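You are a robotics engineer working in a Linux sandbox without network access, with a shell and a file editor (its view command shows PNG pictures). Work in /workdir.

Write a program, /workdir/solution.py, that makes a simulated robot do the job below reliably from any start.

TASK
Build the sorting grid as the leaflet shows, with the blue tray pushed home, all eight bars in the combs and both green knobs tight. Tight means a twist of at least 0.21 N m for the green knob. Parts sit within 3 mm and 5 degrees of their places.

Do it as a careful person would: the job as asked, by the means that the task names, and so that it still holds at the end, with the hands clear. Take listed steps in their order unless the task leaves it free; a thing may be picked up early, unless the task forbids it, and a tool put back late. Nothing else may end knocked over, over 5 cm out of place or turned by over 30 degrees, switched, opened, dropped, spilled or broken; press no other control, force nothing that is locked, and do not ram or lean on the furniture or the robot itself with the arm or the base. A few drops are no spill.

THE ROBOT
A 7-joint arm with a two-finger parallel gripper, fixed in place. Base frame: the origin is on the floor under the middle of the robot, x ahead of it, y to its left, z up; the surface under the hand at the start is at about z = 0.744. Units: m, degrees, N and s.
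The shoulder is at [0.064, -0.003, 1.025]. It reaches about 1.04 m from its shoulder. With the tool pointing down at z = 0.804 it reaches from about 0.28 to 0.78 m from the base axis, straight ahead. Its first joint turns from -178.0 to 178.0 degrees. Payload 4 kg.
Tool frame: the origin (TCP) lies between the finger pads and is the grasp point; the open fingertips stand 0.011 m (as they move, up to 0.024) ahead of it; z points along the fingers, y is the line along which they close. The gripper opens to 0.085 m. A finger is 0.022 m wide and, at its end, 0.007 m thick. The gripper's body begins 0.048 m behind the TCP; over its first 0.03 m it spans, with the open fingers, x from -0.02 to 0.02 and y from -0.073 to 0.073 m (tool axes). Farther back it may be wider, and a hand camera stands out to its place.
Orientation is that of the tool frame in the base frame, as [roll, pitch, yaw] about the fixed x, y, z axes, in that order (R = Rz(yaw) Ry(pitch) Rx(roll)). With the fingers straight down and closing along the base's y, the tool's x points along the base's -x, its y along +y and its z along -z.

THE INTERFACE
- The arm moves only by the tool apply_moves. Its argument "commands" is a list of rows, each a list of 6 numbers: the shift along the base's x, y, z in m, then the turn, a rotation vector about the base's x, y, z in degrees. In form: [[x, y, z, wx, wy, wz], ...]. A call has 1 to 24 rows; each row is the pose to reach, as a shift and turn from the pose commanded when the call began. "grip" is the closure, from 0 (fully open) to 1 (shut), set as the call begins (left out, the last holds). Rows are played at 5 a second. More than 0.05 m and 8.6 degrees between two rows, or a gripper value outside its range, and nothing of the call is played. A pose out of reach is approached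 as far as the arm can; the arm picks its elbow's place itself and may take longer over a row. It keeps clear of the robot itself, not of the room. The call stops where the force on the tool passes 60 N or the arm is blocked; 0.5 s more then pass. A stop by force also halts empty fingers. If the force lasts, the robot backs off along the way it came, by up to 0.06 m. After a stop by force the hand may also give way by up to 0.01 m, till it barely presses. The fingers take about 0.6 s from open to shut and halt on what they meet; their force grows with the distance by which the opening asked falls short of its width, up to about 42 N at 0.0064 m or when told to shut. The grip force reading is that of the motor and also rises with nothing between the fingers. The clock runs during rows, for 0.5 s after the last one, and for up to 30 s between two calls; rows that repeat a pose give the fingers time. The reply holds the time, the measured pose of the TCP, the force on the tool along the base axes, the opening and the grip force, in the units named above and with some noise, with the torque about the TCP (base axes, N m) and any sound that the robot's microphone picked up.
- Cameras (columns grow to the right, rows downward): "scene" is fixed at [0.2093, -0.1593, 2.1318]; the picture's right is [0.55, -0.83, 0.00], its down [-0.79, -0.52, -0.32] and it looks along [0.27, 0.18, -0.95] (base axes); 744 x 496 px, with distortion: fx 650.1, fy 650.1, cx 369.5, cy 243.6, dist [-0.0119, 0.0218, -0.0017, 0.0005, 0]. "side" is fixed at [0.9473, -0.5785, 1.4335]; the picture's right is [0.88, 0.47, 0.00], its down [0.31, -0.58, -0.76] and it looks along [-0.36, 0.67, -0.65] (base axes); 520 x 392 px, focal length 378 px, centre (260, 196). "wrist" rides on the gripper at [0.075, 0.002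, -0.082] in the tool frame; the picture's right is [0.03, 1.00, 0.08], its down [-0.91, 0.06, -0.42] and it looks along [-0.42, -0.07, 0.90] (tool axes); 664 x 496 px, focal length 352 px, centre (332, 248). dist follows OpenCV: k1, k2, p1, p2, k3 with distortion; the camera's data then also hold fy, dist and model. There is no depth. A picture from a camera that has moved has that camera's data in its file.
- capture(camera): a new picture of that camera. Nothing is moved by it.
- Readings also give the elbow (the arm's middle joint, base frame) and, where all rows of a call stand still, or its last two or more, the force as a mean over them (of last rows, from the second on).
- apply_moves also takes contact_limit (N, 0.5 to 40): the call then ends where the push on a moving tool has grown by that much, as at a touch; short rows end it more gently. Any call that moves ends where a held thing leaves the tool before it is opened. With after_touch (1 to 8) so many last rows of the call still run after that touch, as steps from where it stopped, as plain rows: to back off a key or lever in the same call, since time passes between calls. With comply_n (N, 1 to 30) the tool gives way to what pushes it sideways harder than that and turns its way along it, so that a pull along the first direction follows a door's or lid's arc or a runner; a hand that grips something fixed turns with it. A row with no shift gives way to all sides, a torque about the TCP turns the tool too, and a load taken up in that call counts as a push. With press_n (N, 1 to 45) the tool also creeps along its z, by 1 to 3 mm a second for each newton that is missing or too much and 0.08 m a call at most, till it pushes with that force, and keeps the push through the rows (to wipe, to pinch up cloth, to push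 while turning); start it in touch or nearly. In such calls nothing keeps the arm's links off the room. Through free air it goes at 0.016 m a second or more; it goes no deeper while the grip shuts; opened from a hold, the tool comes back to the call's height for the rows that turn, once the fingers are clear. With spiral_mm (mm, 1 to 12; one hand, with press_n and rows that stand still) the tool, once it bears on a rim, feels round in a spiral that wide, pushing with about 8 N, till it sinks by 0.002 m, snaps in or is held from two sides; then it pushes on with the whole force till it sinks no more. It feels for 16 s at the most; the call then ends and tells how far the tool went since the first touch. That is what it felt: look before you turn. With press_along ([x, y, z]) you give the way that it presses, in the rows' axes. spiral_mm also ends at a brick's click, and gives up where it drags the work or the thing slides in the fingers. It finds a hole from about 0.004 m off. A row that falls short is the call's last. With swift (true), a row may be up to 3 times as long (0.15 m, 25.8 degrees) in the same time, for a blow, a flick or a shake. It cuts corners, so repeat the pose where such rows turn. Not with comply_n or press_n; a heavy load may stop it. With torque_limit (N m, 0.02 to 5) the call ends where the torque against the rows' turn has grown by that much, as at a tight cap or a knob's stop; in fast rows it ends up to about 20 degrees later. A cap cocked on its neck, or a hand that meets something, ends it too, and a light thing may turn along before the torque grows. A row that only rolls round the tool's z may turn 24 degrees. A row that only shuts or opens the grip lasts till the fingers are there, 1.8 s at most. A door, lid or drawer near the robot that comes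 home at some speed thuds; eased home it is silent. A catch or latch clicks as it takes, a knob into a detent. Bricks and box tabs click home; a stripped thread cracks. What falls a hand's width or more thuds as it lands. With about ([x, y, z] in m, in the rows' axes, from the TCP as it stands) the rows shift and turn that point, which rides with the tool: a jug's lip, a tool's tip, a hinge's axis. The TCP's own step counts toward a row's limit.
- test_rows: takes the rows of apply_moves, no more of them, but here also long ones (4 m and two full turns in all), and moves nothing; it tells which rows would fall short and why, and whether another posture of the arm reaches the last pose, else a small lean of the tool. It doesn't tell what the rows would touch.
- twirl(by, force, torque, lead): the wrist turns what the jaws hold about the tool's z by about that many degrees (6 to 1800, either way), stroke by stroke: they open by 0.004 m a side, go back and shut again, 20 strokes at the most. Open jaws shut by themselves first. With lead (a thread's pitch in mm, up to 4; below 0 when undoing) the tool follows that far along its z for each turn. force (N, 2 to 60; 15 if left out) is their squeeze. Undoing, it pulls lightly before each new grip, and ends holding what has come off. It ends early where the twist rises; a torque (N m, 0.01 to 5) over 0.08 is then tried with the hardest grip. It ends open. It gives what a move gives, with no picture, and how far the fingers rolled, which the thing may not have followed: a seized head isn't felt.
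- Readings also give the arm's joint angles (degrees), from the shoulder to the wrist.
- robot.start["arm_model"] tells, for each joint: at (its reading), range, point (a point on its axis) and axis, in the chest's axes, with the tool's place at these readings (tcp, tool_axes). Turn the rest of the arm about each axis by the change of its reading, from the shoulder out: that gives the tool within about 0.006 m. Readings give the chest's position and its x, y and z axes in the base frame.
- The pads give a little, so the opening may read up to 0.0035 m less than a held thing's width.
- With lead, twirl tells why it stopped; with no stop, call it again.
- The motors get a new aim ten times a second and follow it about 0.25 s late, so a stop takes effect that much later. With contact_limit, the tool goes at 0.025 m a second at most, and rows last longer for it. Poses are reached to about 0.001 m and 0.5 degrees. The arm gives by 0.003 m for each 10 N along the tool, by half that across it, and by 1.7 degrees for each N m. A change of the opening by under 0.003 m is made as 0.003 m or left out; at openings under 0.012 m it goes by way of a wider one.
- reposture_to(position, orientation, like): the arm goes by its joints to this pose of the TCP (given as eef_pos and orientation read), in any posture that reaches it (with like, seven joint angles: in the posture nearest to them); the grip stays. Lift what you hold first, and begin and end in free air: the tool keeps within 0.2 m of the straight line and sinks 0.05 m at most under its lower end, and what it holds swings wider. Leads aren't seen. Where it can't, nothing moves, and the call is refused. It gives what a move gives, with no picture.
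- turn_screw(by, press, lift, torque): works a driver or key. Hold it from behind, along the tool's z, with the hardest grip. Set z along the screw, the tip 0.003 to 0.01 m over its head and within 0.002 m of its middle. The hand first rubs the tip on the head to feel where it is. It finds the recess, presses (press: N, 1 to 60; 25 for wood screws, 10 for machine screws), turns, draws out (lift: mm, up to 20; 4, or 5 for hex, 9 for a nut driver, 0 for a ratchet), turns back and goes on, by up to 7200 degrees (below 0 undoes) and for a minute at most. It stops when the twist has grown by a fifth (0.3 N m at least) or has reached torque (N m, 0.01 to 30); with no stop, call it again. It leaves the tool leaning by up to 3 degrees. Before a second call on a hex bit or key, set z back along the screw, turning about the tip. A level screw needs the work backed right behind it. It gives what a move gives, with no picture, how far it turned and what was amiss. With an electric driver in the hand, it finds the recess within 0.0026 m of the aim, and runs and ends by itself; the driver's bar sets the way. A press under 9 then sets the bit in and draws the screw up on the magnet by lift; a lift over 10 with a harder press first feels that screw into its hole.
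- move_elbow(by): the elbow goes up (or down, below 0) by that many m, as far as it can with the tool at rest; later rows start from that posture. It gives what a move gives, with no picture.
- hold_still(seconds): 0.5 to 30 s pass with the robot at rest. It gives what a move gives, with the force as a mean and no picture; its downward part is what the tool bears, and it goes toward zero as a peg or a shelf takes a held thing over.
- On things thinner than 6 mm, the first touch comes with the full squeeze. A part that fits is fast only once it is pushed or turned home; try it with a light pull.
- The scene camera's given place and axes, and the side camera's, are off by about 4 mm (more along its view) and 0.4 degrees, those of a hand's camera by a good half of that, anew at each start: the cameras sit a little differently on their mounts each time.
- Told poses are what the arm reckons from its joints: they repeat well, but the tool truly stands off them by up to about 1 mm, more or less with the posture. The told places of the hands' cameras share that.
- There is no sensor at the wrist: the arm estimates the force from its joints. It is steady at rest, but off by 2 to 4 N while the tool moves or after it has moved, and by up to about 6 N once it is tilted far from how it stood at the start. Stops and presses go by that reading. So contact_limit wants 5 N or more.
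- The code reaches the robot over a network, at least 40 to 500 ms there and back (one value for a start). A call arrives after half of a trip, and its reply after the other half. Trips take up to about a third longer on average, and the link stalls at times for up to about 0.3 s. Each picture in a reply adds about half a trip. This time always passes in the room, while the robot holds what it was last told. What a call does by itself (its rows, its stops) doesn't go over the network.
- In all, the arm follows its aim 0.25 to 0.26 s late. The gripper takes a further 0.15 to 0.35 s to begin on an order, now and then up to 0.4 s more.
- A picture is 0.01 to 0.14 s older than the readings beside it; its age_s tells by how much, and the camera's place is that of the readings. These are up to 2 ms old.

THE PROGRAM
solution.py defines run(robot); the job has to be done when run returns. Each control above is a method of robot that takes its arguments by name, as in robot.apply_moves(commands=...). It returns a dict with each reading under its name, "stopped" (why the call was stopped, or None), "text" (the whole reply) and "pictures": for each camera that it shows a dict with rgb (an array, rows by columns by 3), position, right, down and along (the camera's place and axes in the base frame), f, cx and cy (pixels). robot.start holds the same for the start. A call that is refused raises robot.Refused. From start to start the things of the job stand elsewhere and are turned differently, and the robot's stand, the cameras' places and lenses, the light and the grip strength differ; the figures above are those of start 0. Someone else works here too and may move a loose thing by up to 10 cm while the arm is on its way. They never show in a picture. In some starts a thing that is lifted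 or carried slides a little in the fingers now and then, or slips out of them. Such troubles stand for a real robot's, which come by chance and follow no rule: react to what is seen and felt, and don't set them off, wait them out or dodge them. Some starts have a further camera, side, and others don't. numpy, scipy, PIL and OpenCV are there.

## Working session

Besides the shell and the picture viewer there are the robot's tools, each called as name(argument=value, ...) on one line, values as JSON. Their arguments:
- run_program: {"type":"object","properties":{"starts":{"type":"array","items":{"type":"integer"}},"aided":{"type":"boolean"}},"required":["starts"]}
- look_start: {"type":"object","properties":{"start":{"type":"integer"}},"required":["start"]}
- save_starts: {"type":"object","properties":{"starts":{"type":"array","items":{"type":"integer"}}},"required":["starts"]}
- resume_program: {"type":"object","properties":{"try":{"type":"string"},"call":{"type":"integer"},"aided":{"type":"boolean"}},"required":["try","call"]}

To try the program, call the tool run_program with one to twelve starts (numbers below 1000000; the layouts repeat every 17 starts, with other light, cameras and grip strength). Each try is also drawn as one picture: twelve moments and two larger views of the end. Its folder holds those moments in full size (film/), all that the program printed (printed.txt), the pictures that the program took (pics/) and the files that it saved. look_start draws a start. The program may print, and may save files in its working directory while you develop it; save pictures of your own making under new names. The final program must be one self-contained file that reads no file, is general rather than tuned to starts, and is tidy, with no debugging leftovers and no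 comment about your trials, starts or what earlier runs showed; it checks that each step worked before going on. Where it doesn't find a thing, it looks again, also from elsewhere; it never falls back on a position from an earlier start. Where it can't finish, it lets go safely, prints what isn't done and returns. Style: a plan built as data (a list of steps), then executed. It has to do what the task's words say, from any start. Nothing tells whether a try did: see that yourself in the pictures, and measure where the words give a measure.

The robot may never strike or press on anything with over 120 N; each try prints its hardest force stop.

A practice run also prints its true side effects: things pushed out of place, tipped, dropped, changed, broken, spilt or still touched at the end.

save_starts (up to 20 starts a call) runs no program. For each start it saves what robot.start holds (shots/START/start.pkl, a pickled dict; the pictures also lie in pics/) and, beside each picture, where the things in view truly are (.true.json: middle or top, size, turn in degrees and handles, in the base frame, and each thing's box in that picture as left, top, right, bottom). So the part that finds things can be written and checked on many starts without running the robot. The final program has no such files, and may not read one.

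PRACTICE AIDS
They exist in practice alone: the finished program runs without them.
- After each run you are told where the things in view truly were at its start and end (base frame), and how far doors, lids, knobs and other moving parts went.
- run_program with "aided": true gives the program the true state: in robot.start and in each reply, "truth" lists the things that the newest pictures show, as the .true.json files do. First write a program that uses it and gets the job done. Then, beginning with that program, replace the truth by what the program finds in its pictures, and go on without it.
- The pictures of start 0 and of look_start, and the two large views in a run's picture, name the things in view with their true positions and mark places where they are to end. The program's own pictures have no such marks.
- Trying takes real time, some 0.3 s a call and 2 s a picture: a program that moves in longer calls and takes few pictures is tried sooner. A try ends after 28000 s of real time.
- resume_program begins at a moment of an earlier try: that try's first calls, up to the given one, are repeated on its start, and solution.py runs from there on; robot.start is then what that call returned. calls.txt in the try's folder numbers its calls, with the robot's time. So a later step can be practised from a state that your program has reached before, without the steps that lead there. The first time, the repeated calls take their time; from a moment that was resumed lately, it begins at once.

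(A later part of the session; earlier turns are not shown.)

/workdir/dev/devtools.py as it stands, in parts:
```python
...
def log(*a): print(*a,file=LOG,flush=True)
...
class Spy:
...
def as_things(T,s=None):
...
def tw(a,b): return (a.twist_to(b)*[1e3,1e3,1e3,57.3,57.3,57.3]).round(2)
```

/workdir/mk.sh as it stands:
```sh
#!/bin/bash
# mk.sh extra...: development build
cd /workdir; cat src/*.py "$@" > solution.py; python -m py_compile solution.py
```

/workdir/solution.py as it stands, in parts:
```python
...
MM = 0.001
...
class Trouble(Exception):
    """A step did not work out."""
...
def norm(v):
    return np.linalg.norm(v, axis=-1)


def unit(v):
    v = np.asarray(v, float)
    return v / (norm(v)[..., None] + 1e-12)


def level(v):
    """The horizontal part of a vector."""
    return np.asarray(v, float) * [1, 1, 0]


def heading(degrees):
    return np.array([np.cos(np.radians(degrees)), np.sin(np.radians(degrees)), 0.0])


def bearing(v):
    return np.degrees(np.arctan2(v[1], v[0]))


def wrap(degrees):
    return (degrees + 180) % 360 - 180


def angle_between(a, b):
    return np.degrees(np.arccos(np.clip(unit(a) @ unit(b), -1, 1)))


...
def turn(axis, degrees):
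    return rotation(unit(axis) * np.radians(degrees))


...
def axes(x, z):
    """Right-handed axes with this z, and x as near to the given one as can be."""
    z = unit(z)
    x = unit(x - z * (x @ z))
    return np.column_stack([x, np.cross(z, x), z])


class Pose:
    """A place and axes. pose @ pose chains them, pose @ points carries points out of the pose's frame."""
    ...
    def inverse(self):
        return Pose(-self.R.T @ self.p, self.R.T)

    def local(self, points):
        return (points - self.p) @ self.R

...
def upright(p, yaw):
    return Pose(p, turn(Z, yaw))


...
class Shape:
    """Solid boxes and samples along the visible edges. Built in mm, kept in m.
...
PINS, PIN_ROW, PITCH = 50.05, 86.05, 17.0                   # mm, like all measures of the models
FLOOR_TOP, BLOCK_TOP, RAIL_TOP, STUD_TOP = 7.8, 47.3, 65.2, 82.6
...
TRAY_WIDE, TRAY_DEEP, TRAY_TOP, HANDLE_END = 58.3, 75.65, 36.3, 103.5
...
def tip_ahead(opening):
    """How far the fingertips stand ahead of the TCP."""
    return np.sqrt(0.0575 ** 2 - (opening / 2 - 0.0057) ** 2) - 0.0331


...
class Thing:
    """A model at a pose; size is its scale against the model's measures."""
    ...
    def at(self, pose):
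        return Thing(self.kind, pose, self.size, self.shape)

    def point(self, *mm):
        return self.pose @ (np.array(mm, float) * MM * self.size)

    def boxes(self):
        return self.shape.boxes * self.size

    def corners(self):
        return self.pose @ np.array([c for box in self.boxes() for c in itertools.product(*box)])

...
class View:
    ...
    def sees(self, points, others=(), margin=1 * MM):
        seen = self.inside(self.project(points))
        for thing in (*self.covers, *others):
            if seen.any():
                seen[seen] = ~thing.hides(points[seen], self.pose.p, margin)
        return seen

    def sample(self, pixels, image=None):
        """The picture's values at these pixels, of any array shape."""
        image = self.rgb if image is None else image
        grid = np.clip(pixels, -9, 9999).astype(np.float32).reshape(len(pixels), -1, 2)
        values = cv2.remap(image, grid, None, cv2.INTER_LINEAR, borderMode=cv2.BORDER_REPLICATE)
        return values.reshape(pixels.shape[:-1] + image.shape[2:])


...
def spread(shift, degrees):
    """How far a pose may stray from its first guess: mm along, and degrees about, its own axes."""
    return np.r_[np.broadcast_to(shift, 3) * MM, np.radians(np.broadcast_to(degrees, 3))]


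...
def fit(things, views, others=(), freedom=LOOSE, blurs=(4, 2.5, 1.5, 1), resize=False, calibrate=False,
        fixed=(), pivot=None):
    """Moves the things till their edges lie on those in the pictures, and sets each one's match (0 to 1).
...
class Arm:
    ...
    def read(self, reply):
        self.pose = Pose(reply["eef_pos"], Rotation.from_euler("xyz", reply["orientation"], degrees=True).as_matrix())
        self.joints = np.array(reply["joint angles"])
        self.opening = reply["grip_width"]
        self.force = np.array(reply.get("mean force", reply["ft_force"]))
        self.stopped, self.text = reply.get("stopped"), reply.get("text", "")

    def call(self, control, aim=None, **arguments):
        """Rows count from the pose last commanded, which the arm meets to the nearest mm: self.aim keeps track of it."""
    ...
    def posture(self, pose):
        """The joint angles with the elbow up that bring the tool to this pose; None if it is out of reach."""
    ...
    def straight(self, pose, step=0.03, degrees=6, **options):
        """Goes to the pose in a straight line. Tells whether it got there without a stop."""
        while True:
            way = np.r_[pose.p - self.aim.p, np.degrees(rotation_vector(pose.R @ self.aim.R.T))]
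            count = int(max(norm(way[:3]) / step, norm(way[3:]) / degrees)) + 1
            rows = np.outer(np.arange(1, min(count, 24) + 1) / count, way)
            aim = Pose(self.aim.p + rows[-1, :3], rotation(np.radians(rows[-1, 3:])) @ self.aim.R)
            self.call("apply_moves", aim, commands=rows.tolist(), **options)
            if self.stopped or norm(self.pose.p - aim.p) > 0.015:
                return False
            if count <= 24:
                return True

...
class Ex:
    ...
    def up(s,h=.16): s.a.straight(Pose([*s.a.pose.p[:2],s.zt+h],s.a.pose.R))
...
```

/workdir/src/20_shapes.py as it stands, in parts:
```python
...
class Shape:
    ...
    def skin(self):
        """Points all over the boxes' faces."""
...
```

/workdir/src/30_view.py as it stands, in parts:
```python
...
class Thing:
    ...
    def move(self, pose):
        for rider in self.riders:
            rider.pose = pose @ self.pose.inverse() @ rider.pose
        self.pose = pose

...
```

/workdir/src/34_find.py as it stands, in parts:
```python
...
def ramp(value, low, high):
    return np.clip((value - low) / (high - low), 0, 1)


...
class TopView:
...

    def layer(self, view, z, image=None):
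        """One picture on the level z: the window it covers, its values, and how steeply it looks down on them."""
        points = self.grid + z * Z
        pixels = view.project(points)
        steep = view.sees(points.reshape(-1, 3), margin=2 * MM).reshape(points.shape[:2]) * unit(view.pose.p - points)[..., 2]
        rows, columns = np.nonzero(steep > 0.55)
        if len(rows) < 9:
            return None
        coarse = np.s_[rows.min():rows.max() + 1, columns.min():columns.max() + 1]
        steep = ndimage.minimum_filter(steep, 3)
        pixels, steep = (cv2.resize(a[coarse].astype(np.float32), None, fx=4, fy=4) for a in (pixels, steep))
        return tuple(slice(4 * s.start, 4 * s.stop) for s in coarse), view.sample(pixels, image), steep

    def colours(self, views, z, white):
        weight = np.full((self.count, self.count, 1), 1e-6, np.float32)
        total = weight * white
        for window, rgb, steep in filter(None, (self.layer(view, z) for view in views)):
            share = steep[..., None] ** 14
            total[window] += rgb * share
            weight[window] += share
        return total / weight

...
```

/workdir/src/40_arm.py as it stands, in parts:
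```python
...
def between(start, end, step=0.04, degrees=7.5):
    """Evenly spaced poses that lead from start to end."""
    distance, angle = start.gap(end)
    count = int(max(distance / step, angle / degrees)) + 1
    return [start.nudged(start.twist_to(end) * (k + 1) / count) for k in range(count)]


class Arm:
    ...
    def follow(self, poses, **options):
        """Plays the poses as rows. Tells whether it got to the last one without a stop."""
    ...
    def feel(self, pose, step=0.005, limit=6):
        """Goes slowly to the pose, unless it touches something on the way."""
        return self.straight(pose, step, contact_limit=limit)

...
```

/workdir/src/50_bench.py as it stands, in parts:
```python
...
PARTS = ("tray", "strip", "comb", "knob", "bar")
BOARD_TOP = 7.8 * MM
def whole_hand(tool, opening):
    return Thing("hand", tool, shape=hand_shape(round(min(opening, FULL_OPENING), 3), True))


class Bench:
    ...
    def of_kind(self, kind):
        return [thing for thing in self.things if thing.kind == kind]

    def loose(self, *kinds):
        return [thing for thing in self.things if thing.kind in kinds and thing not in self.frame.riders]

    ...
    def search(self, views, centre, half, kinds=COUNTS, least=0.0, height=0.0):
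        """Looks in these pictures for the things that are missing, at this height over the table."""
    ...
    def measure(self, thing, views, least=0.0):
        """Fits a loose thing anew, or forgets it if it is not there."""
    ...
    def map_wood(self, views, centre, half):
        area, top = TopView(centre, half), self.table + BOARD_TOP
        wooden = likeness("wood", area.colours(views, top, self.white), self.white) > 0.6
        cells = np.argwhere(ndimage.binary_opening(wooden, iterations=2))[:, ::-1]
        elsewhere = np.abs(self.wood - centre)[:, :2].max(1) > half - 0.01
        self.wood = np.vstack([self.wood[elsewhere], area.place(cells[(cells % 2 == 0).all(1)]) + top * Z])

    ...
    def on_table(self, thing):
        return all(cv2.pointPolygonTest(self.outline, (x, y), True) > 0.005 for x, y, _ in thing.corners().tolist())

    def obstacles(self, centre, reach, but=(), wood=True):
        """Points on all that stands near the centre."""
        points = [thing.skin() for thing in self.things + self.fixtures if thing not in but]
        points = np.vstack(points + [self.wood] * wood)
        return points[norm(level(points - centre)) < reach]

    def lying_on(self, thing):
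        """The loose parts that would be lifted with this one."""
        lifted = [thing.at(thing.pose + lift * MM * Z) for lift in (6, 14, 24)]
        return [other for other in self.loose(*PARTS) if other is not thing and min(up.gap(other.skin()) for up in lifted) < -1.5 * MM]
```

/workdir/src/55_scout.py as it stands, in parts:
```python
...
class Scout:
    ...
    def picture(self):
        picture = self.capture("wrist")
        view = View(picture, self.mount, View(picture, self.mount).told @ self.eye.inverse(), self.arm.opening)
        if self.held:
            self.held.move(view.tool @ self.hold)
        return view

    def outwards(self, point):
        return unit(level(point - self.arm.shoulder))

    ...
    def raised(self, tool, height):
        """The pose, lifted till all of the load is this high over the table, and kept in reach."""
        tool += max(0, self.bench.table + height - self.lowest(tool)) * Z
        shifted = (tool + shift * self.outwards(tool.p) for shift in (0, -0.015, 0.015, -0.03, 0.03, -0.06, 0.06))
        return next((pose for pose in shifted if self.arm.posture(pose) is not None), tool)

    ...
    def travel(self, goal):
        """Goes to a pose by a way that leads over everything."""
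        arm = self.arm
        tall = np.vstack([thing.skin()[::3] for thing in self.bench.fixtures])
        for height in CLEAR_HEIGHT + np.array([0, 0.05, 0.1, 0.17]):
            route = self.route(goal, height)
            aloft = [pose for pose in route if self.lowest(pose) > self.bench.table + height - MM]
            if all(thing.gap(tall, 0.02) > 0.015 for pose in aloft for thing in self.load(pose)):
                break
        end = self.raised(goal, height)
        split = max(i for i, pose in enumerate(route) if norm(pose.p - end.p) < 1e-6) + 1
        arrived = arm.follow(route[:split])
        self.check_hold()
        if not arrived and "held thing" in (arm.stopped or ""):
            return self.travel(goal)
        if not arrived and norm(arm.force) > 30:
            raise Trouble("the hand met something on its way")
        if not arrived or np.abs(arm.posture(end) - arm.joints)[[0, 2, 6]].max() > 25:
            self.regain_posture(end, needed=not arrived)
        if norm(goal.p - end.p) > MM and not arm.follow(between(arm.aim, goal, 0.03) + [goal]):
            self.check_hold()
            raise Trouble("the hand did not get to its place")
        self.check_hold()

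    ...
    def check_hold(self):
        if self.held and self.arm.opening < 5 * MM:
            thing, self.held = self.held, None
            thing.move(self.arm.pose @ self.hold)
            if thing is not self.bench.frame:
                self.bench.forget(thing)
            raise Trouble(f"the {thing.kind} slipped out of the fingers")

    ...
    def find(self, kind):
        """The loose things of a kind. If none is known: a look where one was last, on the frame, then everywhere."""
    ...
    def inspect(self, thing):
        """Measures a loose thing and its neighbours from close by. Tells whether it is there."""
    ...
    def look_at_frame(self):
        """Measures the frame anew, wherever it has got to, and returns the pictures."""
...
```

```bash
cd /workdir && cat > src/60_grasp.py <<'E'


# ---------------------------------------------------------------------------- choosing a grasp

# Where the pads take each kind of thing (mm): middle, the axis that runs across the pads, the width between them,
# how far under the middle the fingertips may reach, and the shifts along the axis that are allowed.
Grip = collections.namedtuple("Grip", "middles axis width depths shifts")
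GRIPS = {
    "frame": Grip([(78.6, 0, 32), (-78.6, 0, 32)], Y, 36.3, (16, 6), (0,)),
    "tray": Grip([(0, -92, 22)], Y, 15.5, (12, 3), (0,)),
    "comb": Grip([(0, 7.6, 10)], X, 37, (8, 1), (0, 17, -17, 34, -34, 50, -50)),
    "strip": Grip([(0, 7.5, 6)], X, 37, (4, 2), (0, 17, -17, 34, -34, 50, -50)),
    "knob": Grip([(0, 0, 15)], X, 30.5, (6, 2), (0,)),
    "bar": Grip([(0, 0, 0)], X, 11.7, (4.3, 3.3, 2.4), (0, 10, -10, 20, -20, 32, -32, 45, -45, 60, -60)),
}
# direct: the thing can go to its place as it is held. swivel: closing only turns it, for a better grasp.
Grasp = collections.namedtuple("Grasp", "tool hold opening width direct swivel cost")


def signed(*sizes):
    return (0, *(sign * size for size in sizes for sign in (1, -1)))


def pinch(pitch, depth, width):
    """The tool's pose in a frame with x along the thing and z down, whose origin is the middle of the pads' touch."""
    slope, low = np.tan(np.radians(abs(pitch))) + 1e-9, -np.sign(pitch)
    middle = (min(depth / slope, 22 * MM * np.hypot(1, slope) - depth * slope) - depth * slope) / 2
    return Pose((low * middle, 0, depth), turn(Y, pitch)) @ Pose((-low * 11 * MM, 0, -tip_ahead(width)))


def grasp_options(kind):
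    """Rows of cost, middle, shift, yaw, pitch, roll and skew, the plainest first."""
    grip = GRIPS[kind]
    yaws = range(0, 360, 20) if kind == "knob" else (0, 180)
    rolls = signed(4, 8, 15) if kind in ("bar", "comb", "strip", "tray") else (0,)
    skews = signed(20, 35, 48) if kind == "bar" else (0,)
    options = itertools.product(grip.middles, grip.shifts, yaws, signed(7, 14, 21, 28, 35, 42), rolls, skews)
    return sorted((abs(shift) / 10 + abs(pitch) / 7 + abs(roll) / 3 + (skew and 9 + abs(skew) / 10), middle, shift, yaw, pitch, roll, skew)
                  for middle, shift, yaw, pitch, roll, skew in options)


class Planner:
    """Finds grasps that the arm reaches and that touch nothing else, at the thing and where it is to go."""

    def __init__(self, arm, bench):
        self.arm, self.bench = arm, bench

    def course_for(self, thing, hold, courses):
        """Of these lists of poses for a held thing, the one that suits the arm best; None if it can follow none."""
        opening, found = GRIPS[thing.kind].width * MM * thing.size, []
        points = self.bench.obstacles(courses[0][-1].p, 0.3, [thing], wood=False)
        for course in courses:
            tools = [pose @ hold.inverse() for pose in course]
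            postures = [self.arm.posture(tool) for tool in tools]
            if any(joints is None for joints in postures) or thing.kind == "knob" and hold.z[2] > -0.998:
                continue
            spins = np.array(postures)[:, 6]
            if np.abs(np.diff(spins)).max() < 120 and all(whole_hand(tool, opening).gap(points) > -MM for tool in tools):
                found.append((np.abs(spins).max() + np.ptp(spins), course))
        return min(found, key=lambda pair: pair[0], default=(0, None))[1]

    def grasp(self, thing, courses, avoid=()):
        """The best grasp. avoid lists tool poses that have failed."""
        grip, scale, best = GRIPS[thing.kind], MM * thing.size, None
        if thing.kind == "bar":
            thing.pose = Pose(thing.pose.p, axes(thing.pose.x, Z - thing.pose.x * thing.pose.x[2]))
        points, width = self.bench.obstacles(thing.middle(), 0.3, [thing]), grip.width * scale
        if thing.kind == "strip":
            points = points[(np.abs((points - thing.middle()) @ thing.pose.R)[:, :2] > np.array([74, 21]) * scale).any(1)]
        direct = {}
        for plain, middle, shift, yaw, pitch, roll, skew in grasp_options(thing.kind):
            if best and plain >= best.cost:
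                break
            touch = Pose((middle + shift * grip.axis) * scale, turn(Z, yaw) @ axes(grip.axis, -Z))
            lined_up = thing.pose @ touch @ Pose(R=turn(Z, skew) @ turn(X, roll))
            for rank, depth in enumerate(grip.depths):
                pads = pinch(pitch, depth * scale, width)
                tool, hold = lined_up @ pads, (touch @ pads).inverse()
                joints = self.arm.posture(tool)
                if joints is None or self.arm.posture(tool + 0.04 * Z) is None:
                    break
                cost = plain + 1.5 * rank + abs(joints[6]) / 180 + 4 * sum(tool.gap(other)[0] < 0.012 and tool.gap(other)[1] < 25 for other in avoid)
                if skew:
                    cost += sum(6 * ramp(thing.at(thing.pose @ touch @ upright(-2 * MM * Z, skew * share) @ touch.inverse()).gap(points), MM, -2 * MM)
                                for share in (0.5, 1))
                across = (width + 22 * MM * abs(heading(skew)[1])) / heading(skew)[0]
                if best and cost >= best.cost:
                    continue
                squeeze, opening = min((self.squeeze(tool, across + spare, width, points) + extra, across + spare)
                                       for spare, extra in ((14 * MM, 0), (7 * MM, 0.8)))
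                cost += squeeze
                if cost < (best.cost if best else 99):
                    key = middle, shift, yaw, pitch
                    if key not in direct:
                        direct[key] = not courses or self.course_for(thing, hold, courses) is not None
                    cost += 0 if direct[key] or skew else 99 if thing.kind == "frame" else 9
                    if cost < (best.cost if best else 99):
                        best = Grasp(tool, hold, opening, width, direct[key], bool(skew), cost)
        return best

    def squeeze(self, tool, opening, width, points):
        """The cost of how close the open hand comes to other things."""
        if min(whole_hand(tool, w).corners()[:, 2].min() for w in (opening, width)) < self.bench.table + 0.6 * MM:
            return 99
        gap = whole_hand(tool + 1.5 * MM * Z, opening).gap(points, 3 * MM) / MM
        high = whole_hand(tool, opening).gap(points[points[:, 2] > tool.p[2] + 0.015], 10 * MM) / MM
        return 99 if gap < -2.5 or high < 0 else (3 - gap) ** 2 * 0.6 + (10 - high) * 0.4
E
cat > src/70_hands.py <<'E'


# ---------------------------------------------------------------------------- picking and placing

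def lane_of(frame):
    """The space that the tray needs in front of the frame."""
    return Thing("lane", frame.pose, frame.size)


class Handler(Scout):
    """Picks things up, measures them in the hand and puts them down."""

    def __init__(self, robot):
        super().__init__(robot)
        self.failed = []

    @property
    def planner(self):
        return Planner(self.arm, self.bench)

    def fetch(self, kind, courses, only=None):
        """Takes a loose thing of this kind so that it can follow one of the courses, and returns that course."""
        bench, passed_over = self.bench, []
        for _ in range(10):
            if only and only not in bench.things:
                raise Trouble(f"the {kind} is no longer there")
            thing = only or min(self.find(kind), key=lambda thing: (passed_over.count(thing), len(bench.lying_on(thing)),
                                                                    thing.trust < 1, norm(thing.pose.p - bench.frame.pose.p)))
            if not self.inspect(thing):
                continue
            on_top = bench.lying_on(thing)
            grasp = None if on_top else self.planner.grasp(thing, courses, self.failed)
            if grasp is None:
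                if only or thing in passed_over or len(bench.loose(kind)) == 1:
                    self.make_room(thing, on_top)
                passed_over.append(thing)
            elif self.pick(thing, grasp):
                if not courses:
                    return None
                course = self.planner.course_for(thing, self.hold, courses)
                if course:
                    return course
                self.set_aside()
        raise Trouble(f"no {kind} could be picked up")

    def make_room(self, thing, on_top):
        """Moves away a part that keeps the hand from this one."""
        beside = [other for other in self.bench.loose(*PARTS) if other is not thing and thing.gap(other.skin(), 0.03) < 0.02]
        for other in on_top + beside:
            if not self.bench.lying_on(other) and self.planner.grasp(other, None, self.failed):
                self.fetch(other.kind, None, other)
                return self.set_aside()
        raise Trouble(f"the hand can't get at the {thing.kind}")

    def pick(self, thing, grasp):
        """Tells whether the thing is now held and lifted."""
        arm, tool = self.arm, grasp.tool
        back = unit(Z - tool.y * tool.y[2])
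        if abs(arm.opening - grasp.opening) > 1.5 * MM:
            arm.grip(grasp.opening)
        self.travel(tool + 0.04 * back)
        seen = thing.at(thing.pose)
        view = self.picture()
        others = [other for other in self.bench.things if other is not thing]
        fit([seen], [view], others, spread((2, 2, 0.3), (0.01, 0.01, 2)), (8, 4, 2, 1.5))
        if seen.match < 0.3 or norm(seen.pose.p - thing.pose.p) > 4 * MM:
            self.failed.append(tool)
            return False
        tool += seen.pose @ thing.pose.local(tool.p) - tool.p
        arm.feel(tool + 0.014 * back)
        if not arm.stopped:
            arm.feel(tool, 2 * MM)
        if arm.pose.p[2] > tool.p[2] + 2 * MM:
            return self.give_up_grasp(tool, back)
        if arm.stopped:
            arm.straight(arm.aim + 1.5 * MM * back)
        arm.grip(0)
        if grasp.swivel or abs(arm.opening - grasp.width) > 3.5 * MM:
            thing.pose = tool @ grasp.hold if grasp.swivel else thing.pose
            arm.grip(max(arm.opening, grasp.width) + 8 * MM)
            return self.give_up_grasp(tool, back)
        self.held, self.hold = thing, grasp.hold
        self.rise(0.012, 3 * MM)
        self.rise(0.038, 0.012)
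        self.gauge(self.picture())
        return True

    def give_up_grasp(self, tool, back):
        self.failed.append(tool)
        self.arm.straight(self.arm.aim + 0.04 * back, 0.015)
        return False

    def rise(self, height, step):
        self.arm.straight(self.arm.aim + height * Z, step)
        self.check_hold()

    def gauge(self, view):
        """Measures how the held thing sits between the pads."""
        thing, pads = self.held, view.tool @ Pose(0.018 * Z)
        freedom = spread((3, 0.3, 1.5), (0.3, 4, 0.3)) if thing.kind in ("bar", "knob") else spread((3, 1, 3), (0.7, 4, 0.7))
        slips = [(0, 0, 0), (5, 0, 0), (-5, 0, 0), (0, 4, 0), (0, 0, 6), (0, 0, -6), (10, 0, 0), (-10, 0, 0), (0, 0, 13), (0, 0, -13)]
        tried = []
        for x, z, pitch in slips:
            slipped = pads @ Pose((x * MM, 0, z * MM), turn(Y, pitch))
            tried.append(thing.at(slipped @ pads.inverse() @ thing.pose))
            fit(tried[-1:], [view], (), freedom, (7, 4, 2.5, 1.5), pivot=slipped)
        best = max(tried, key=lambda trial: trial.match + 0.04 * (trial is tried[0]))
        thing.move(best.pose)
        thing.match, self.hold = best.match, view.tool.inverse() @ best.pose

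    def bring(self, pose, about=(0, 0, 0), step=0.005, turning=True):
        """Feels its way till the held thing is at the pose. Without turning, only its point about (mm) gets there."""
        arm, about = self.arm, np.array(about) * MM * self.held.size
        tool = pose @ self.hold.inverse()
        if not turning:
            tool = Pose(arm.pose.p + pose @ about - arm.pose @ self.hold @ about, arm.aim.R)
        arrived = arm.feel(tool, step)
        self.check_hold()
        return arrived or "held thing" in (arm.stopped or "") and arm.feel(tool, step)

    def let_go(self, spare=0.012):
        """Opens a little and draws the hand back."""
        arm = self.arm
        self.held.move(arm.pose @ self.hold)
        self.held = None
        arm.grip(arm.opening + spare)
        arm.straight(arm.aim + 0.03 * unit(Z - arm.pose.y * arm.pose.y[2]), 0.01)

    def set_down(self, pose):
        """Lowers the held thing from over the pose till it stands, and lets go."""
        if self.bring(pose + 0.008 * Z):
            self.bring(pose + -0.002 * Z, step=1.5 * MM, turning=False)
        self.let_go(0.008)

    def set_aside(self):
        """Puts the held part on a free spot of the table, where it is easy to pick up."""
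        bench, thing = self.bench, self.held
        points = np.vstack([bench.obstacles(bench.frame.pose.p, 1, [thing]), lane_of(bench.frame).skin()[:0 if thing.kind == "tray" else None]])
        tree, floor = cKDTree(level(points)), bench.table - thing.boxes()[:, 2].min()
        spots = bench.frame.pose @ np.array([(x, y, 0) for x, y in itertools.product(np.arange(-0.46, 0.47, 0.02), repeat=2)])
        options = []
        for spot, room in zip(spots, tree.query(level(spots))[0]):
            reach = norm(level(spot - self.arm.shoulder))
            for yaw in range(0, 360, 30) if room > 0.015 and 0.28 < reach < 0.68 else ():
                parked = thing.at(upright(level(spot) + floor * Z, bearing(bench.frame.pose.x) + yaw))
                around = tree.query(level(parked.skin()[::7]), distance_upper_bound=0.03)[0].min()
                if around > 0.006 and bench.on_table(parked):
                    options.append((norm(spot - thing.pose.p) - 20 * min(around, 0.025) + abs(reach - 0.48), parked.pose))
        for _, pose in sorted(options, key=lambda option: option[0]):
            tool = pose @ self.hold.inverse()
            if self.arm.posture(tool) is not None and whole_hand(tool, self.arm.opening + 0.012).gap(points) > 3 * MM:
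                self.travel(tool + 0.04 * Z)
                return self.set_down(pose)
        raise Trouble(f"there is no free spot for the {thing.kind}")
E
cat > src/80_job.py <<'E'


# ---------------------------------------------------------------------------- the steps of the job

TRAY_HOME = -3.4            # mm along the frame's y
BAR_SEAT = 12.0             # mm over a comb's underside
THREAD_LEAD, TIGHT = 1.25, 0.32


class Job(Handler):
    """Each step tells whether it is done, by what it has seen or felt afterwards."""

    def __init__(self, robot):
        super().__init__(robot)
        self.built = {}

    def in_frame(self, x, y, z, yaw=0):
        frame = self.bench.frame
        return frame.pose @ upright(np.array([x, y, z]) * MM * frame.size, yaw)

    def seat(self, kind, place):
        """Where a part belongs. The place is a side (1 or -1), or a bar's slot (0 to 7)."""
        if kind == "tray":
            return self.in_frame(0, TRAY_HOME, FLOOR_TOP)
        if kind == "bar":
            right, left = (self.built["comb", side].point(side * (place - 3.5) * PITCH, 18, BAR_SEAT) for side in (1, -1))
            return upright((right + left) / 2, bearing(right - left))
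        return self.in_frame(place * PIN_ROW, 0, {"comb": BLOCK_TOP, "strip": RAIL_TOP, "knob": RAIL_TOP + 9.5}[kind], 90 * place)

    def sits(self, part, place):
        seat = self.seat(part.kind, place)
        if part.kind == "bar":
            return norm(part.pose.p - seat.p) < 3.2 * MM and abs(part.pose.x @ seat.x) > np.cos(np.radians(1.6))
        distance, angle = seat.gap(part.pose)
        return distance < 2.4 * MM and (angle < 2.5 or part.kind == "knob")

    def review(self, part, places):
        """Looks at a part that was just put in. If it sits at one of the places, it is built in."""
        bench = self.bench
        views = self.look_at_frame()
        if not bench.measure(part, views, -2.5):
            for height in (10, 40, 58):
                bench.search(views, bench.frame.pose.p, 0.18, [part.kind], height=height * MM)
        for thing, place in itertools.product(bench.loose(part.kind), places):
            if (part.kind, place) not in self.built and self.sits(thing, place):
                self.built[part.kind, place] = thing
                bench.frame.riders.append(thing)

    def sight(self):
        """Measures the held part and the frame in one picture, so that the camera's own errors cancel."""
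        frame, view = self.bench.frame, self.picture()
        self.gauge(view)
        before = frame.pose
        fit([frame], [view], self.bench.things, spread((3, 3, 0.1), (0.01, 0.01, 1)), (6, 3, 1.5, 1))
        if frame.match < 0.45:
            frame.move(before)
        return frame.match >= 0.45

    def approach(self, goal, heights):
        """Brings the held part down over a pose given in the frame's axes, through these heights, looking on the way."""
        frame = self.bench.frame
        for _ in range(3):
            self.travel(self.raised(frame.pose @ goal @ self.hold.inverse(), CLEAR_HEIGHT))
            if self.sight():
                break
            self.look_at_frame()
        for height in heights:
            if not self.bring(frame.pose @ goal + height * Z):
                raise Trouble(f"the {self.held.kind} met something on its way")
            self.sight()
        if (frame.pose @ goal).gap(self.held.pose)[1] > 0.6:
            self.bring(frame.pose @ goal + heights[-1] * Z)

    def blockers(self, *spaces):
        return [part for part in self.bench.loose(*PARTS) if part.kind != "tray" and any(space.gap(part.skin()) < MM for space in spaces)]

    def frame_goal(self):
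        """A pose for the frame, near where it stands, in which the tray can be slid in."""
        bench, frame = self.bench, self.bench.frame
        fixed = bench.obstacles(frame.pose.p, 0.4, [frame, *bench.loose(*PARTS)], wood=False)
        around = bench.obstacles(frame.pose.p, 0.2, [frame])
        around = around[around[:, 2] > bench.table + 4 * MM]

        def cost(pose):
            moved = frame.at(pose)
            studs = [Pose(moved.point(side * PIN_ROW, 0, 110), axes(pose.y, -Z)) for side in (1, -1)]
            if angle_between(pose.y, self.outwards(pose.p)) > 60 or lane_of(moved).gap(fixed) < 0 \
                    or any(self.arm.posture(tool) is None for tool in studs):
                return 99
            return 2 * len(self.blockers(lane_of(moved))) + 30 * ramp(norm(level(moved.point(0, -260, 0) - self.arm.shoulder)), 0.18, 0.12)

        if cost(frame.pose) < 10:
            return frame.pose
        square = bearing(frame.pose.x) + 90 * round(wrap(bearing(self.outwards(frame.pose.p)) - bearing(frame.pose.y)) / 90)
        options = []
        for x, y, yaw in itertools.product(signed(0.012, 0.024, 0.04), signed(0.012, 0.024, 0.04, 0.07), signed(7, 14, 24)):
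            pose = upright(frame.pose.p, square) @ upright((x, y, 0), yaw)
            gap = frame.at(pose).gap(around, 0.015)
            if gap > 0:
                options.append((cost(pose) + 400 * (0.015 - gap) + 1500 * (x * x + y * y) + abs(yaw) / 20, pose))
        price, pose = min(options, key=lambda option: option[0], default=(99, None))
        if price >= 99:
            raise Trouble("there is no room to turn the frame")
        return pose

    def turn_frame(self, goal):
        """Lifts the frame just over its neighbours, turns it clear of the leaflet and sets it down."""
        bench, frame, lift = self.bench, self.bench.frame, 0.05 * Z
        tall = bench.obstacles(goal.p, 0.3, [frame], wood=False)
        tall = tall[np.abs(tall[:, 2] - bench.table - 0.095) < 0.05]
        middles = (goal.p - shift * goal.y + lift for shift in np.arange(0, 0.1, 0.005))
        middle = max(middles, key=lambda middle: norm(level(tall - middle)).min(initial=0.14 * frame.size))
        yaw, angle = bearing(frame.pose.x), (bearing(goal.x) - bearing(frame.pose.x)) % 360
        courses = [[frame.pose + lift, *(upright(middle, yaw + share * way) for share in np.linspace(0, 1, 25)), goal + lift, goal]
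                   for way in (angle, angle - 360)]
        grasp = self.planner.grasp(frame, courses, self.failed)
        if grasp is None or not self.pick(frame, grasp):
            raise Trouble("the frame could not be picked up")
        stops = [self.arm.aim] + [pose @ grasp.hold.inverse() for pose in self.planner.course_for(frame, grasp.hold, courses)[:-1]]
        arrived = self.arm.follow([pose for a, b in zip(stops, stops[1:]) for pose in between(a, b, 0.015, 8)])
        self.check_hold()
        if not arrived:
            raise Trouble("the frame met something while it was turned")
        self.set_down(goal)

    def clear_lane(self):
        """Sees to it that the frame's opening faces the robot, with nothing in front of it."""
        bench = self.bench
        for _ in range(6):
            goal = self.frame_goal()
            in_way = self.blockers(lane_of(bench.frame)) if goal is bench.frame.pose else bench.lying_on(bench.frame)
            if in_way:
                self.fetch(in_way[0].kind, None, in_way[0])
                self.set_aside()
            elif goal is bench.frame.pose:
                return True
            else:
                self.turn_frame(goal)
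                self.look_at_frame()
        return False

    def slide_tray(self):
        """Slides the tray in as far as the hand can hold on to it."""
        bench, frame = self.bench, self.bench.frame

        def is_in(tray):
            return norm(tray.pose.p - self.seat("tray", 0).p) < 0.05 and angle_between(tray.pose.y, frame.pose.y) < 4

        if not any(map(is_in, bench.loose("tray"))) and self.clear_lane():
            outside = self.in_frame(0, -170, 9.5)
            self.fetch("tray", [[outside + 0.03 * Z, outside, self.in_frame(0, -26, 9.5)]])
            tray, nose = self.held, (0, TRAY_DEEP, 0)
            self.approach(frame.pose.inverse() @ outside, (0.03, 0.004))
            for y in (-170, -163, -150, -125, -80, -26):
                if not self.bring(self.in_frame(0, y, 9.5), nose, 2.5 * MM if y < -130 else 5 * MM, turning=False):
                    self.arm.straight(self.arm.aim + -3 * MM * frame.pose.y)
                    break
            self.let_go()
            bench.measure(tray, self.look_at_frame(), -2.5)
        return any(map(is_in, bench.loose("tray")))

    def push_tray(self):
        """Pushes the handle with the shut fingers till the tray meets the back wall."""
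        arm, frame, tray = self.arm, self.bench.frame, self.find("tray")[0]

        def behind(y):
            return Pose(frame.point(0, y - HANDLE_END, 16) - 11 * MM * frame.pose.y + tip_ahead(0) * Z, axes(frame.pose.y, -Z))

        out = frame.pose.local(tray.pose.p)[1] / MM / frame.size
        arm.grip(3 * MM)
        self.travel(behind(out - 10) + 0.035 * Z)
        if arm.feel(behind(out - 10)) and arm.feel(behind(TRAY_HOME - 4), 2 * MM, 9):
            arm.feel(behind(TRAY_HOME + 1.2), MM, 7)
        arm.straight(arm.aim + -0.01 * frame.pose.y)
        arm.straight(arm.aim + 0.06 * Z)
        arm.grip(0.05)
        tray.pose = self.seat("tray", 0)
        self.review(tray, [0])
        return ("tray", 0) in self.built

    def lay_on_pins(self, kind, side):
        """Lowers a comb or a strip over the stud and the pins of one side."""
        arm, frame, seat = self.arm, self.bench.frame, self.seat(kind, side)
        over = frame.point(0, 0, STUD_TOP + 4)[2] - seat.p[2]
        goal = frame.pose.inverse() @ seat
        self.fetch(kind, [[seat + over * Z, seat]])
        part = self.held
        self.approach(goal, (over + 0.002,))
        seat = frame.pose @ goal
        self.bring(seat + over * Z, turning=False)
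        self.bring(seat + -1.5 * MM * Z, step=2 * MM, turning=False)
        for _ in range(2):
            if (arm.pose @ self.hold).p[2] > seat.p[2] + 1.5 * MM:
                arm.call("apply_moves", commands=[[0.0] * 6] * 3, press_n=9, spiral_mm=2.5, press_along=[0, 0, -1])
                self.check_hold()
        self.let_go()
        part.pose = seat
        self.review(part, [side])
        return (kind, side) in self.built

    def lay_bar(self, slot):
        """The fingers don't fit between the bars, so a bar is let go with its underside just inside the slots."""
        if ("bar", slot) not in self.built:
            frame = self.bench.frame
            release = self.seat("bar", slot) + 9.5 * MM * frame.size * Z
            before = frame.pose
            course = self.fetch("bar", [[pose + 0.03 * Z, pose] for pose in (release, release @ upright(0 * Z, 180))])
            bar, goal = self.held, before.inverse() @ course[-1]
            self.approach(goal, (0.012,))
            self.bring(frame.pose @ goal + 0.006 * Z, turning=False)
            self.bring(frame.pose @ goal, step=1.5 * MM, turning=False)
            self.let_go(6 * MM)
            bar.pose = self.seat("bar", slot)
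            self.review(bar, range(8))
        return ("bar", slot) in self.built

    def screw_knob(self, side):
        arm, frame, seat = self.arm, self.bench.frame, self.seat("knob", side)
        over, before = frame.point(0, 0, STUD_TOP + 4)[2] - seat.p[2], frame.pose
        course = self.fetch("knob", [[pose + over * Z, pose] for pose in (seat @ upright(0 * Z, yaw) for yaw in range(0, 360, 30))])
        knob, goal = self.held, before.inverse() @ course[-1]
        self.approach(goal, (over + 0.002,))
        seat = frame.pose @ goal
        self.bring(seat + over * Z, turning=False)
        self.bring(seat, step=1.5 * MM, turning=False)
        for _ in range(3):
            arm.call("twirl", by=1080, force=15, torque=TIGHT, lead=THREAD_LEAD)
            if arm.stopped:
                break
        self.let_go()
        knob.pose = seat
        self.review(knob, [side])
        return ("knob", side) in self.built

    def recover(self):
        """Frees the hand after a step has failed, and looks where the frame is now."""
        if self.held is not None and self.held is self.bench.frame:
            pose = self.arm.pose @ self.hold
            self.set_down(upright(level(pose.p) + self.bench.table * Z, bearing(pose.x)))
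        elif self.held:
            self.set_aside()
        if self.frame_views:
            self.look_at_frame()

    def withdraw(self):
        self.travel(self.raised(self.arm.aim, 0.22))
        return True


Step = collections.namedtuple("Step", "name action arguments")
SIDES = {"right": 1, "left": -1}
TRIES = 4


def make_plan():
    return [
        Step("find the parts", Job.survey, ()),
        Step("slide the tray into the frame", Job.slide_tray, ()),
        Step("push the tray home", Job.push_tray, ()),
        *(Step(f"put on the {name} comb", Job.lay_on_pins, ("comb", side)) for name, side in SIDES.items()),
        *(Step(f"lay in bar {8 - slot}", Job.lay_bar, (slot,)) for slot in range(7, -1, -1)),
        *(Step(f"put on the {name} clamp strip", Job.lay_on_pins, ("strip", side)) for name, side in SIDES.items()),
        *(Step(f"tighten the {name} knob", Job.screw_knob, (side,)) for name, side in SIDES.items()),
        Step("take the hand away", Job.withdraw, ()),
    ]


def attempt(action, *arguments):
    try:
        return action(*arguments)
    except Trouble as trouble:
        print(f"Trouble: {trouble}")
        return False


def carry_out(job, step):
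    for _ in range(TRIES):
        if attempt(step.action, job, *step.arguments):
            return True
        attempt(job.recover)
    return False


def run(robot):
    job, plan = Job(robot), make_plan()
    for number, step in enumerate(plan):
        if not carry_out(job, step):
            attempt(job.withdraw)
            print("Not done: " + "; ".join(step.name for step in plan[number:]))
            return
    print("The sorting grid is built.")
E
python - <<'E'
s=open('/workdir/src/34_find.py').read()
s=s.replace("def layer(self, view, z, image=None):","def layer(self, view, z, others):").replace("view.sees(points.reshape(-1, 3), margin=2 * MM)","view.sees(points.reshape(-1, 3), others, 2 * MM)").replace("view.sample(pixels, image), steep","view.sample(pixels), steep")
s=s.replace("def colours(self, views, z, white):","def colours(self, views, z, white, others=()):").replace("self.layer(view, z) for","self.layer(view, z, others) for")
open('/workdir/src/34_find.py','w').write(s)
s=open('/workdir/src/50_bench.py').read()
s=s.replace("area.colours(views, top, self.white)","area.colours(views, top, self.white, [self.frame])")
open('/workdir/src/50_bench.py','w').write(s)
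E
cat > dev/trace.py <<'E'

# ======================= tracing (development only)
import traceback, builtins
def print(*a): log('PRINT',*a)
CUR={}
def _T():
    t=getattr(CUR['spy'],'truth',None)
    if not t: return []
    t=t['things'] if isinstance(t,dict) else t
    return list(zip(as_things(t,CUR['job'].bench.size),t))
def err(t):
    "truth minus estimate, in the thing's axes, of the bounding middle"
    c=[(u,r) for u,r in _T() if u.kind==t.kind]
    if not c: return ''
    u,r=min(c,key=lambda c:norm(np.array(c[1]['centre'])-t.middle()))
    return 'err%s'%((np.array(r['centre'])-t.middle())@t.pose.R*1e3).round(1)+(' tilt%s'%r['tilt'] if r['tilt'] else '')
def desc(t): return '%s(%.0f,%.0f,%.1f|%.0f)t%.1f'%(t.kind,*(t.pose.p[:2]*1e3),(t.pose.p[2]-CUR['job'].bench.table)*1e3,bearing(t.pose.x),t.trust)
def hook(cls,name,after,before=None):
    f=getattr(cls,name)
    def g(s,*a,**k):
        b=before(s,*a,**k) if before else None; t0=time.process_time(); r=f(s,*a,**k); CUR['cpu']=time.process_time()-t0
        try: after(s,r,b,*a,**k)
        except Exception: log('HOOK',traceback.format_exc())
        return r
    setattr(cls,name,g)
hook(Bench,'search',lambda s,r,b,*a,**k:[log('+found',desc(t),err(t) if len(a[0])<5 else '') for t in s.things if t not in b],lambda s,*a,**k:list(s.things))
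hook(Bench,'measure',lambda s,r,b,t,v,least=0:(least!=-1 or not r or norm(b.p-t.pose.p)>.003) and least!=0 and log('measure',desc(t),'ok' if r else 'GONE',tw(b,t.pose).round(1),err(t)),lambda s,t,*a:t.pose)
hook(Bench,'calibrate',lambda s,r,b,v:log('calib size %.4f table %.4f match %.2f'%(s.size,s.table,s.frame.match),v[0].mount.twist*[1e3,1e3,1e3,57,57,57],err(s.frame),len(s.things),'leaflets',[(np.round(f.shape.boxes[0,0],2),round(f.pose.z[2],2)) for f in s.fixtures[1:]]))
def _g(s,g,b,t,*a):
    if g is None: log('grasp NONE',desc(t),'cpu%.1f'%CUR['cpu']); return
    log('grasp',t.kind,'cost %.1f open %.0f'%(g.cost,g.opening*1e3),'tips',(g.hold.local(tip_ahead(g.width)*Z)*1e3).round(),'pitch %.0f roll %.0f'%(np.degrees(np.arcsin(g.hold.z[0])),np.degrees(np.arcsin(g.tool.y@t.pose.z))),'' if g.direct else 'INDIRECT','SWIVEL %.0f'%np.degrees(np.arcsin(g.tool.y@t.pose.x)) if g.swivel else '','r %.2f cpu%.1f'%(norm(level(t.pose.p-s.arm.shoulder)),CUR['cpu']))
hook(Planner,'grasp',_g)
hook(Handler,'gauge',lambda s,r,b,v:log('gauge',s.held.kind,tw(b,s.hold).round(1),'m%.2f'%s.held.match,err(s.held)),lambda s,v:s.hold)
hook(Handler,'pick',lambda s,r,b,*a:r or log('pick FAILED'))
hook(Handler,'let_go',lambda s,r,b,*a:0,lambda s,*a:log('let go',s.held.kind,(s.bench.frame.pose.local((s.arm.pose@s.hold).p)/MM/s.bench.size).round(1)))
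hook(Handler,'set_aside',lambda s,r,b:log('SET ASIDE'))
hook(Job,'sight',lambda s,r,b:log('sight frame',tw(b,s.bench.frame.pose)[[0,1,2,5]].round(1),'m%.2f'%s.bench.frame.match,err(s.bench.frame)),lambda s:s.bench.frame.pose)
hook(Scout,'look_at_frame',lambda s,r,b:log('frame',tw(b,s.bench.frame.pose)[[0,1,2,5]].round(1),'m%.2f'%s.bench.frame.match,err(s.bench.frame)),lambda s:s.bench.frame.pose)
hook(Job,'frame_goal',lambda s,r,b:log('frame goal',tw(s.bench.frame.pose,r)[[0,1,5]].round(),'cpu%.1f'%CUR['cpu']))
hook(Job,'review',lambda s,r,b,t,places:log('review',t.kind,'BUILT' if t in s.bench.frame.riders else 'NOT',min((tw(s.seat(t.kind,p),t.pose).round(1) for p in places),key=lambda x:norm(x[:3]))))
_carry=carry_out
def save_state(job):
    keep={k:v for k,v in job.__dict__.items() if k not in('robot','arm','frame_views')}
    def enc(o):
        if isinstance(o,Thing): return ('T',id(o),o.kind,o.pose.p.tolist(),o.pose.R.tolist(),float(o.size),float(o.trust),(o.shape.boxes/MM).reshape(-1,6).tolist() if o.kind=='leaflet' else None)
    b=job.bench
    return dict(n=CUR['spy'].n,mount=job.mount.twist.tolist(),table=float(b.table),size=float(b.size),white=b.white.tolist(),things=[enc(t) for t in b.things],fixtures=[enc(t) for t in b.fixtures],built={k:id(t) for k,t in job.built.items()},outline=b.outline.tolist(),wood=(b.wood[:,:2]*1e3).round().astype(np.int16).tobytes())
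def load_state(job,S):
    b=job.bench; job.mount.twist[:]=S['mount']; b.table,b.size,b.white=S['table'],S['size'],np.array(S['white'],np.float32); ids={}
    def dec(e):
        t=ids[e[1]]=Thing(e[2],Pose(e[3],e[4]),e[5],Shape(bulk=e[7]) if e[7] else None); t.trust=e[6]; return t
    b.things=[dec(e) for e in S['things']]; b.fixtures=[dec(e) for e in S['fixtures']]; b.frame=b.of_kind('frame')[0]
    job.built={k:ids[i] for k,i in S['built'].items()}; b.frame.riders=list(job.built.values()); b.outline=np.array(S['outline'],np.float32)
    w=np.frombuffer(S['wood'],np.int16).reshape(-1,2)*MM; b.wood=np.c_[w,np.full(len(w),b.table+BOARD_TOP)]
STATES=[]; RESUME=None; STOP=None
def carry_out(job,step):
    global RESUME
    CUR['job']=job
    if RESUME:
        if step.name!=RESUME['step']: return True
        load_state(job,RESUME); RESUME=None; job.frame_views=(job.bench.frame.pose,[job.picture()])
    if STOP and STOP in step.name: raise SystemExit
    log('=====',step.name,'#%d t%.0f/%.0f'%(CUR['spy'].n,CUR['spy'].last['clock'],time.time()-CUR['spy'].t))
    if job.frame_views: STATES.append({**save_state(job),'step':step.name}); pickle.dump(STATES,open('states.pk','wb'))
    return _carry(job,step)
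_run=run
def run(robot):
    CUR['spy']=Spy(robot)
    try: _run(CUR['spy'])
    except SystemExit: pass
    except Exception: log('CRASH',traceback.format_exc())
E
./mk.sh dev/devtools.py dev/trace.py; wc solution.py
```

```text
 1968 11735 99383 solution.py
```

run_program(starts=[3], aided=true)

```text
start 3: the program crashed; ended at 0 s after 1 calls; force stops 0; side effects: none; picture: runs/013_start3/film.png
truly, at the start (base frame, m): brown grid frame middle [0.568, 0.313, 0.787], turned -44.0 degrees; blue catch tray middle [0.425, 0.153, 0.765], turned -123.0 degrees; black comb middle [0.195, 0.298, 0.756], turned -140.0 degrees; yellow clamp strip middle [0.287, 0.371, 0.768], turned 61.0 degrees; grid bar middle [0.689, 0.117, 0.769], turned 139.0 degrees; grid bar middle [0.716, 0.148, 0.769], turned 139.0 degrees; grid bar middle [0.743, 0.179, 0.769], turned 139.0 degrees; grid bar middle [0.367, 0.43, 0.753], turned 132.0 degrees; black comb middle [0.631, -0.126, 0.762], turned 4.0 degrees; yellow clamp strip middle [0.619, 0.069, 0.768], turned 32.0 degrees; grid bar middle [0.386, 0.515, 0.769], turned 127.0 degrees; grid bar middle [0.419, 0.539, 0.769], turned 127.0 degrees; grid bar middle [0.552, -0.003, 0.761], turned 154.0 degrees; grid bar middle [0.688, 0.06, 0.753], turned 138.0 degrees; green knob middle [0.226, 0.459, 0.765], turned -118.0 degrees; green knob middle [0.531, -0.07, 0.757], turned -47.0 degrees
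truly, at the end (base frame, m): brown grid frame middle [0.568, 0.313, 0.787], turned -44.0 degrees; blue catch tray middle [0.425, 0.153, 0.765], turned -123.0 degrees; black comb middle [0.195, 0.298, 0.756], turned -140.0 degrees; yellow clamp strip middle [0.287, 0.371, 0.768], turned 61.0 degrees; grid bar middle [0.689, 0.117, 0.769], turned 139.0 degrees; grid bar middle [0.716, 0.148, 0.769], turned 139.0 degrees; grid bar middle [0.743, 0.179, 0.769], turned 139.0 degrees; grid bar middle [0.367, 0.43, 0.753], turned 132.0 degrees; black comb middle [0.631, -0.126, 0.762], turned 4.0 degrees; yellow clamp strip middle [0.619, 0.069, 0.768], turned 32.0 degrees; grid bar middle [0.386, 0.515, 0.769], turned 127.0 degrees; grid bar middle [0.419, 0.539, 0.769], turned 127.0 degrees; grid bar middle [0.552, -0.003, 0.761], turned 154.0 degrees; grid bar middle [0.688, 0.06, 0.753], turned 138.0 degrees; green knob middle [0.226, 0.459, 0.765], turned -118.0 degrees; green knob middle [0.531, -0.07, 0.757], turned -47.0 degrees
Traceback (most recent call last):
  File "solution.py", line 1966, in run
    try: _run(CUR['spy'])
         ~~~~^^^^^^^^^^^^
  File "solution.py", line 1846, in run
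    job, plan = Job(robot), make_plan()
                ~~~^^^^^^^
  File "solution.py", line 1575, in __init__
    super().__init__(robot)
    ~~~~~~~~~~~~~~~~^^^^^^^
  File "solution.py", line 1421, in __init__
    super().__init__(robot)
    ~~~~~~~~~~~~~~~~^^^^^^^
  File "solution.py", line 1106, in __init__
    self.eye = self.arm.pose.inverse() @ View(self.capture("wrist"), self.mount).told
                                              ~~~~~~~~~~~~^^^^^^^^^
  File "solution.py", line 1111, in capture
    return self.robot.capture(camera=camera)["pictures"][camera]
           ~~~~~~~~~~~~~~~~~~^^^^^^^^^^^^^^^
  File "solution.py", line 1873, in f
    if name=='capture': s.keep(k['camera'],o); log('  #',s.n,'capture',k['camera']); return o
                                               ~~~^^^^^^^^^^^^^^^^^^^^^^^^^^^^^^^^^
  File "solution.py", line 1858, in log
    def log(*a): print(*a,file=LOG,flush=True)
                 ~~~~~^^^^^^^^^^^^^^^^^^^^^^^^
TypeError: print() got an unexpected keyword argument 'file'

During handling of the above exception, another exception occurred:

Traceback (most recent call last):
  File "solution.py", line 1968, in run
    except Exception: log('CRASH',traceback.format_exc())
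                      ~~~^^^^^^^^^^^^^^^^^^^^^^^^^^^^^^^^
  File "solution.py", line 1858, in log
    def log(*a): print(*a,file=LOG,flush=True)
                 ~~~~~^^^^^^^^^^^^^^^^^^^^^^^^
TypeError: print() got an unexpected keyword argument 'file'
```

```bash
cd /workdir && sed -i 's/^def log(\*a): print(/import builtins\ndef log(*a): builtins.print(/' dev/devtools.py && wc -l src/*.py && ./mk.sh dev/devtools.py dev/trace.py && cat > ev.sh <<'E'
#!/bin/bash
# ev.sh run [grep pattern]: events only
grep -v '^  #' /workdir/runs/$1/log.txt | grep -E "${2:-.}" | sed 's/  */ /g; s/\[ /[/g; s/ \]/]/g; s/\b0\.\([0-9]\)/.\1/g; s/-0\.\([] ]\)/0\1/g; s/\.\([] ]\)/\1/g' | cut -c1-200
E
chmod +x ev.sh
```

```text
  114 src/10_base.py
   59 src/20_shapes.py
  118 src/22_models.py
  271 src/30_view.py
  309 src/34_find.py
  120 src/40_arm.py
   98 src/50_bench.py
  211 src/55_scout.py
  107 src/60_grasp.py
  154 src/70_hands.py
  291 src/80_job.py
 1852 total
```

run_program(starts=[3], aided=true)

```text
start 3: the program ran to its end; ended at 390 s after 211 calls; force stops 0; side effects: none; picture: runs/014_start3/film.png
truly, at the start (base frame, m): brown grid frame middle [0.568, 0.313, 0.787], turned -44.0 degrees; blue catch tray middle [0.425, 0.153, 0.765], turned -123.0 degrees; black comb middle [0.195, 0.298, 0.756], turned -140.0 degrees; yellow clamp strip middle [0.287, 0.371, 0.768], turned 61.0 degrees; grid bar middle [0.689, 0.117, 0.769], turned 139.0 degrees; grid bar middle [0.716, 0.148, 0.769], turned 139.0 degrees; grid bar middle [0.743, 0.179, 0.769], turned 139.0 degrees; grid bar middle [0.367, 0.43, 0.753], turned 132.0 degrees; black comb middle [0.631, -0.126, 0.762], turned 4.0 degrees; yellow clamp strip middle [0.619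, 0.069, 0.768], turned 32.0 degrees; grid bar middle [0.386, 0.515, 0.769], turned 127.0 degrees; grid bar middle [0.419, 0.539, 0.769], turned 127.0 degrees; grid bar middle [0.552, -0.003, 0.761], turned 154.0 degrees; grid bar middle [0.688, 0.06, 0.753], turned 138.0 degrees; green knob middle [0.226, 0.459, 0.765], turned -118.0 degrees; green knob middle [0.531, -0.07, 0.757], turned -47.0 degrees
truly, at the end (base frame, m): brown grid frame middle [0.568, 0.313, 0.787], turned -44.0 degrees; blue catch tray middle [0.463, 0.193, 0.765], turned -134.0 degrees; black comb middle [0.195, 0.298, 0.756], turned -140.0 degrees; yellow clamp strip middle [0.287, 0.371, 0.768], turned 61.0 degrees; grid bar middle [0.689, 0.117, 0.769], turned 139.0 degrees; grid bar middle [0.716, 0.148, 0.769], turned 139.0 degrees; grid bar middle [0.743, 0.179, 0.769], turned 139.0 degrees; grid bar middle [0.367, 0.43, 0.753], turned 132.0 degrees; black comb middle [0.631, -0.126, 0.762], turned 4.0 degrees; yellow clamp strip middle [0.619, 0.069, 0.768], turned 32.0 degrees; grid bar middle [0.386, 0.515, 0.769], turned 127.0 degrees; grid bar middle [0.419, 0.539, 0.769], turned 127.0 degrees; grid bar middle [0.552, -0.003, 0.761], turned 154.0 degrees; grid bar middle [0.688, 0.06, 0.753], turned 138.0 degrees; green knob middle [0.226, 0.459, 0.765], turned -118.0 degrees; green knob middle [0.531, -0.07, 0.757], turned -47.0 degrees
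```

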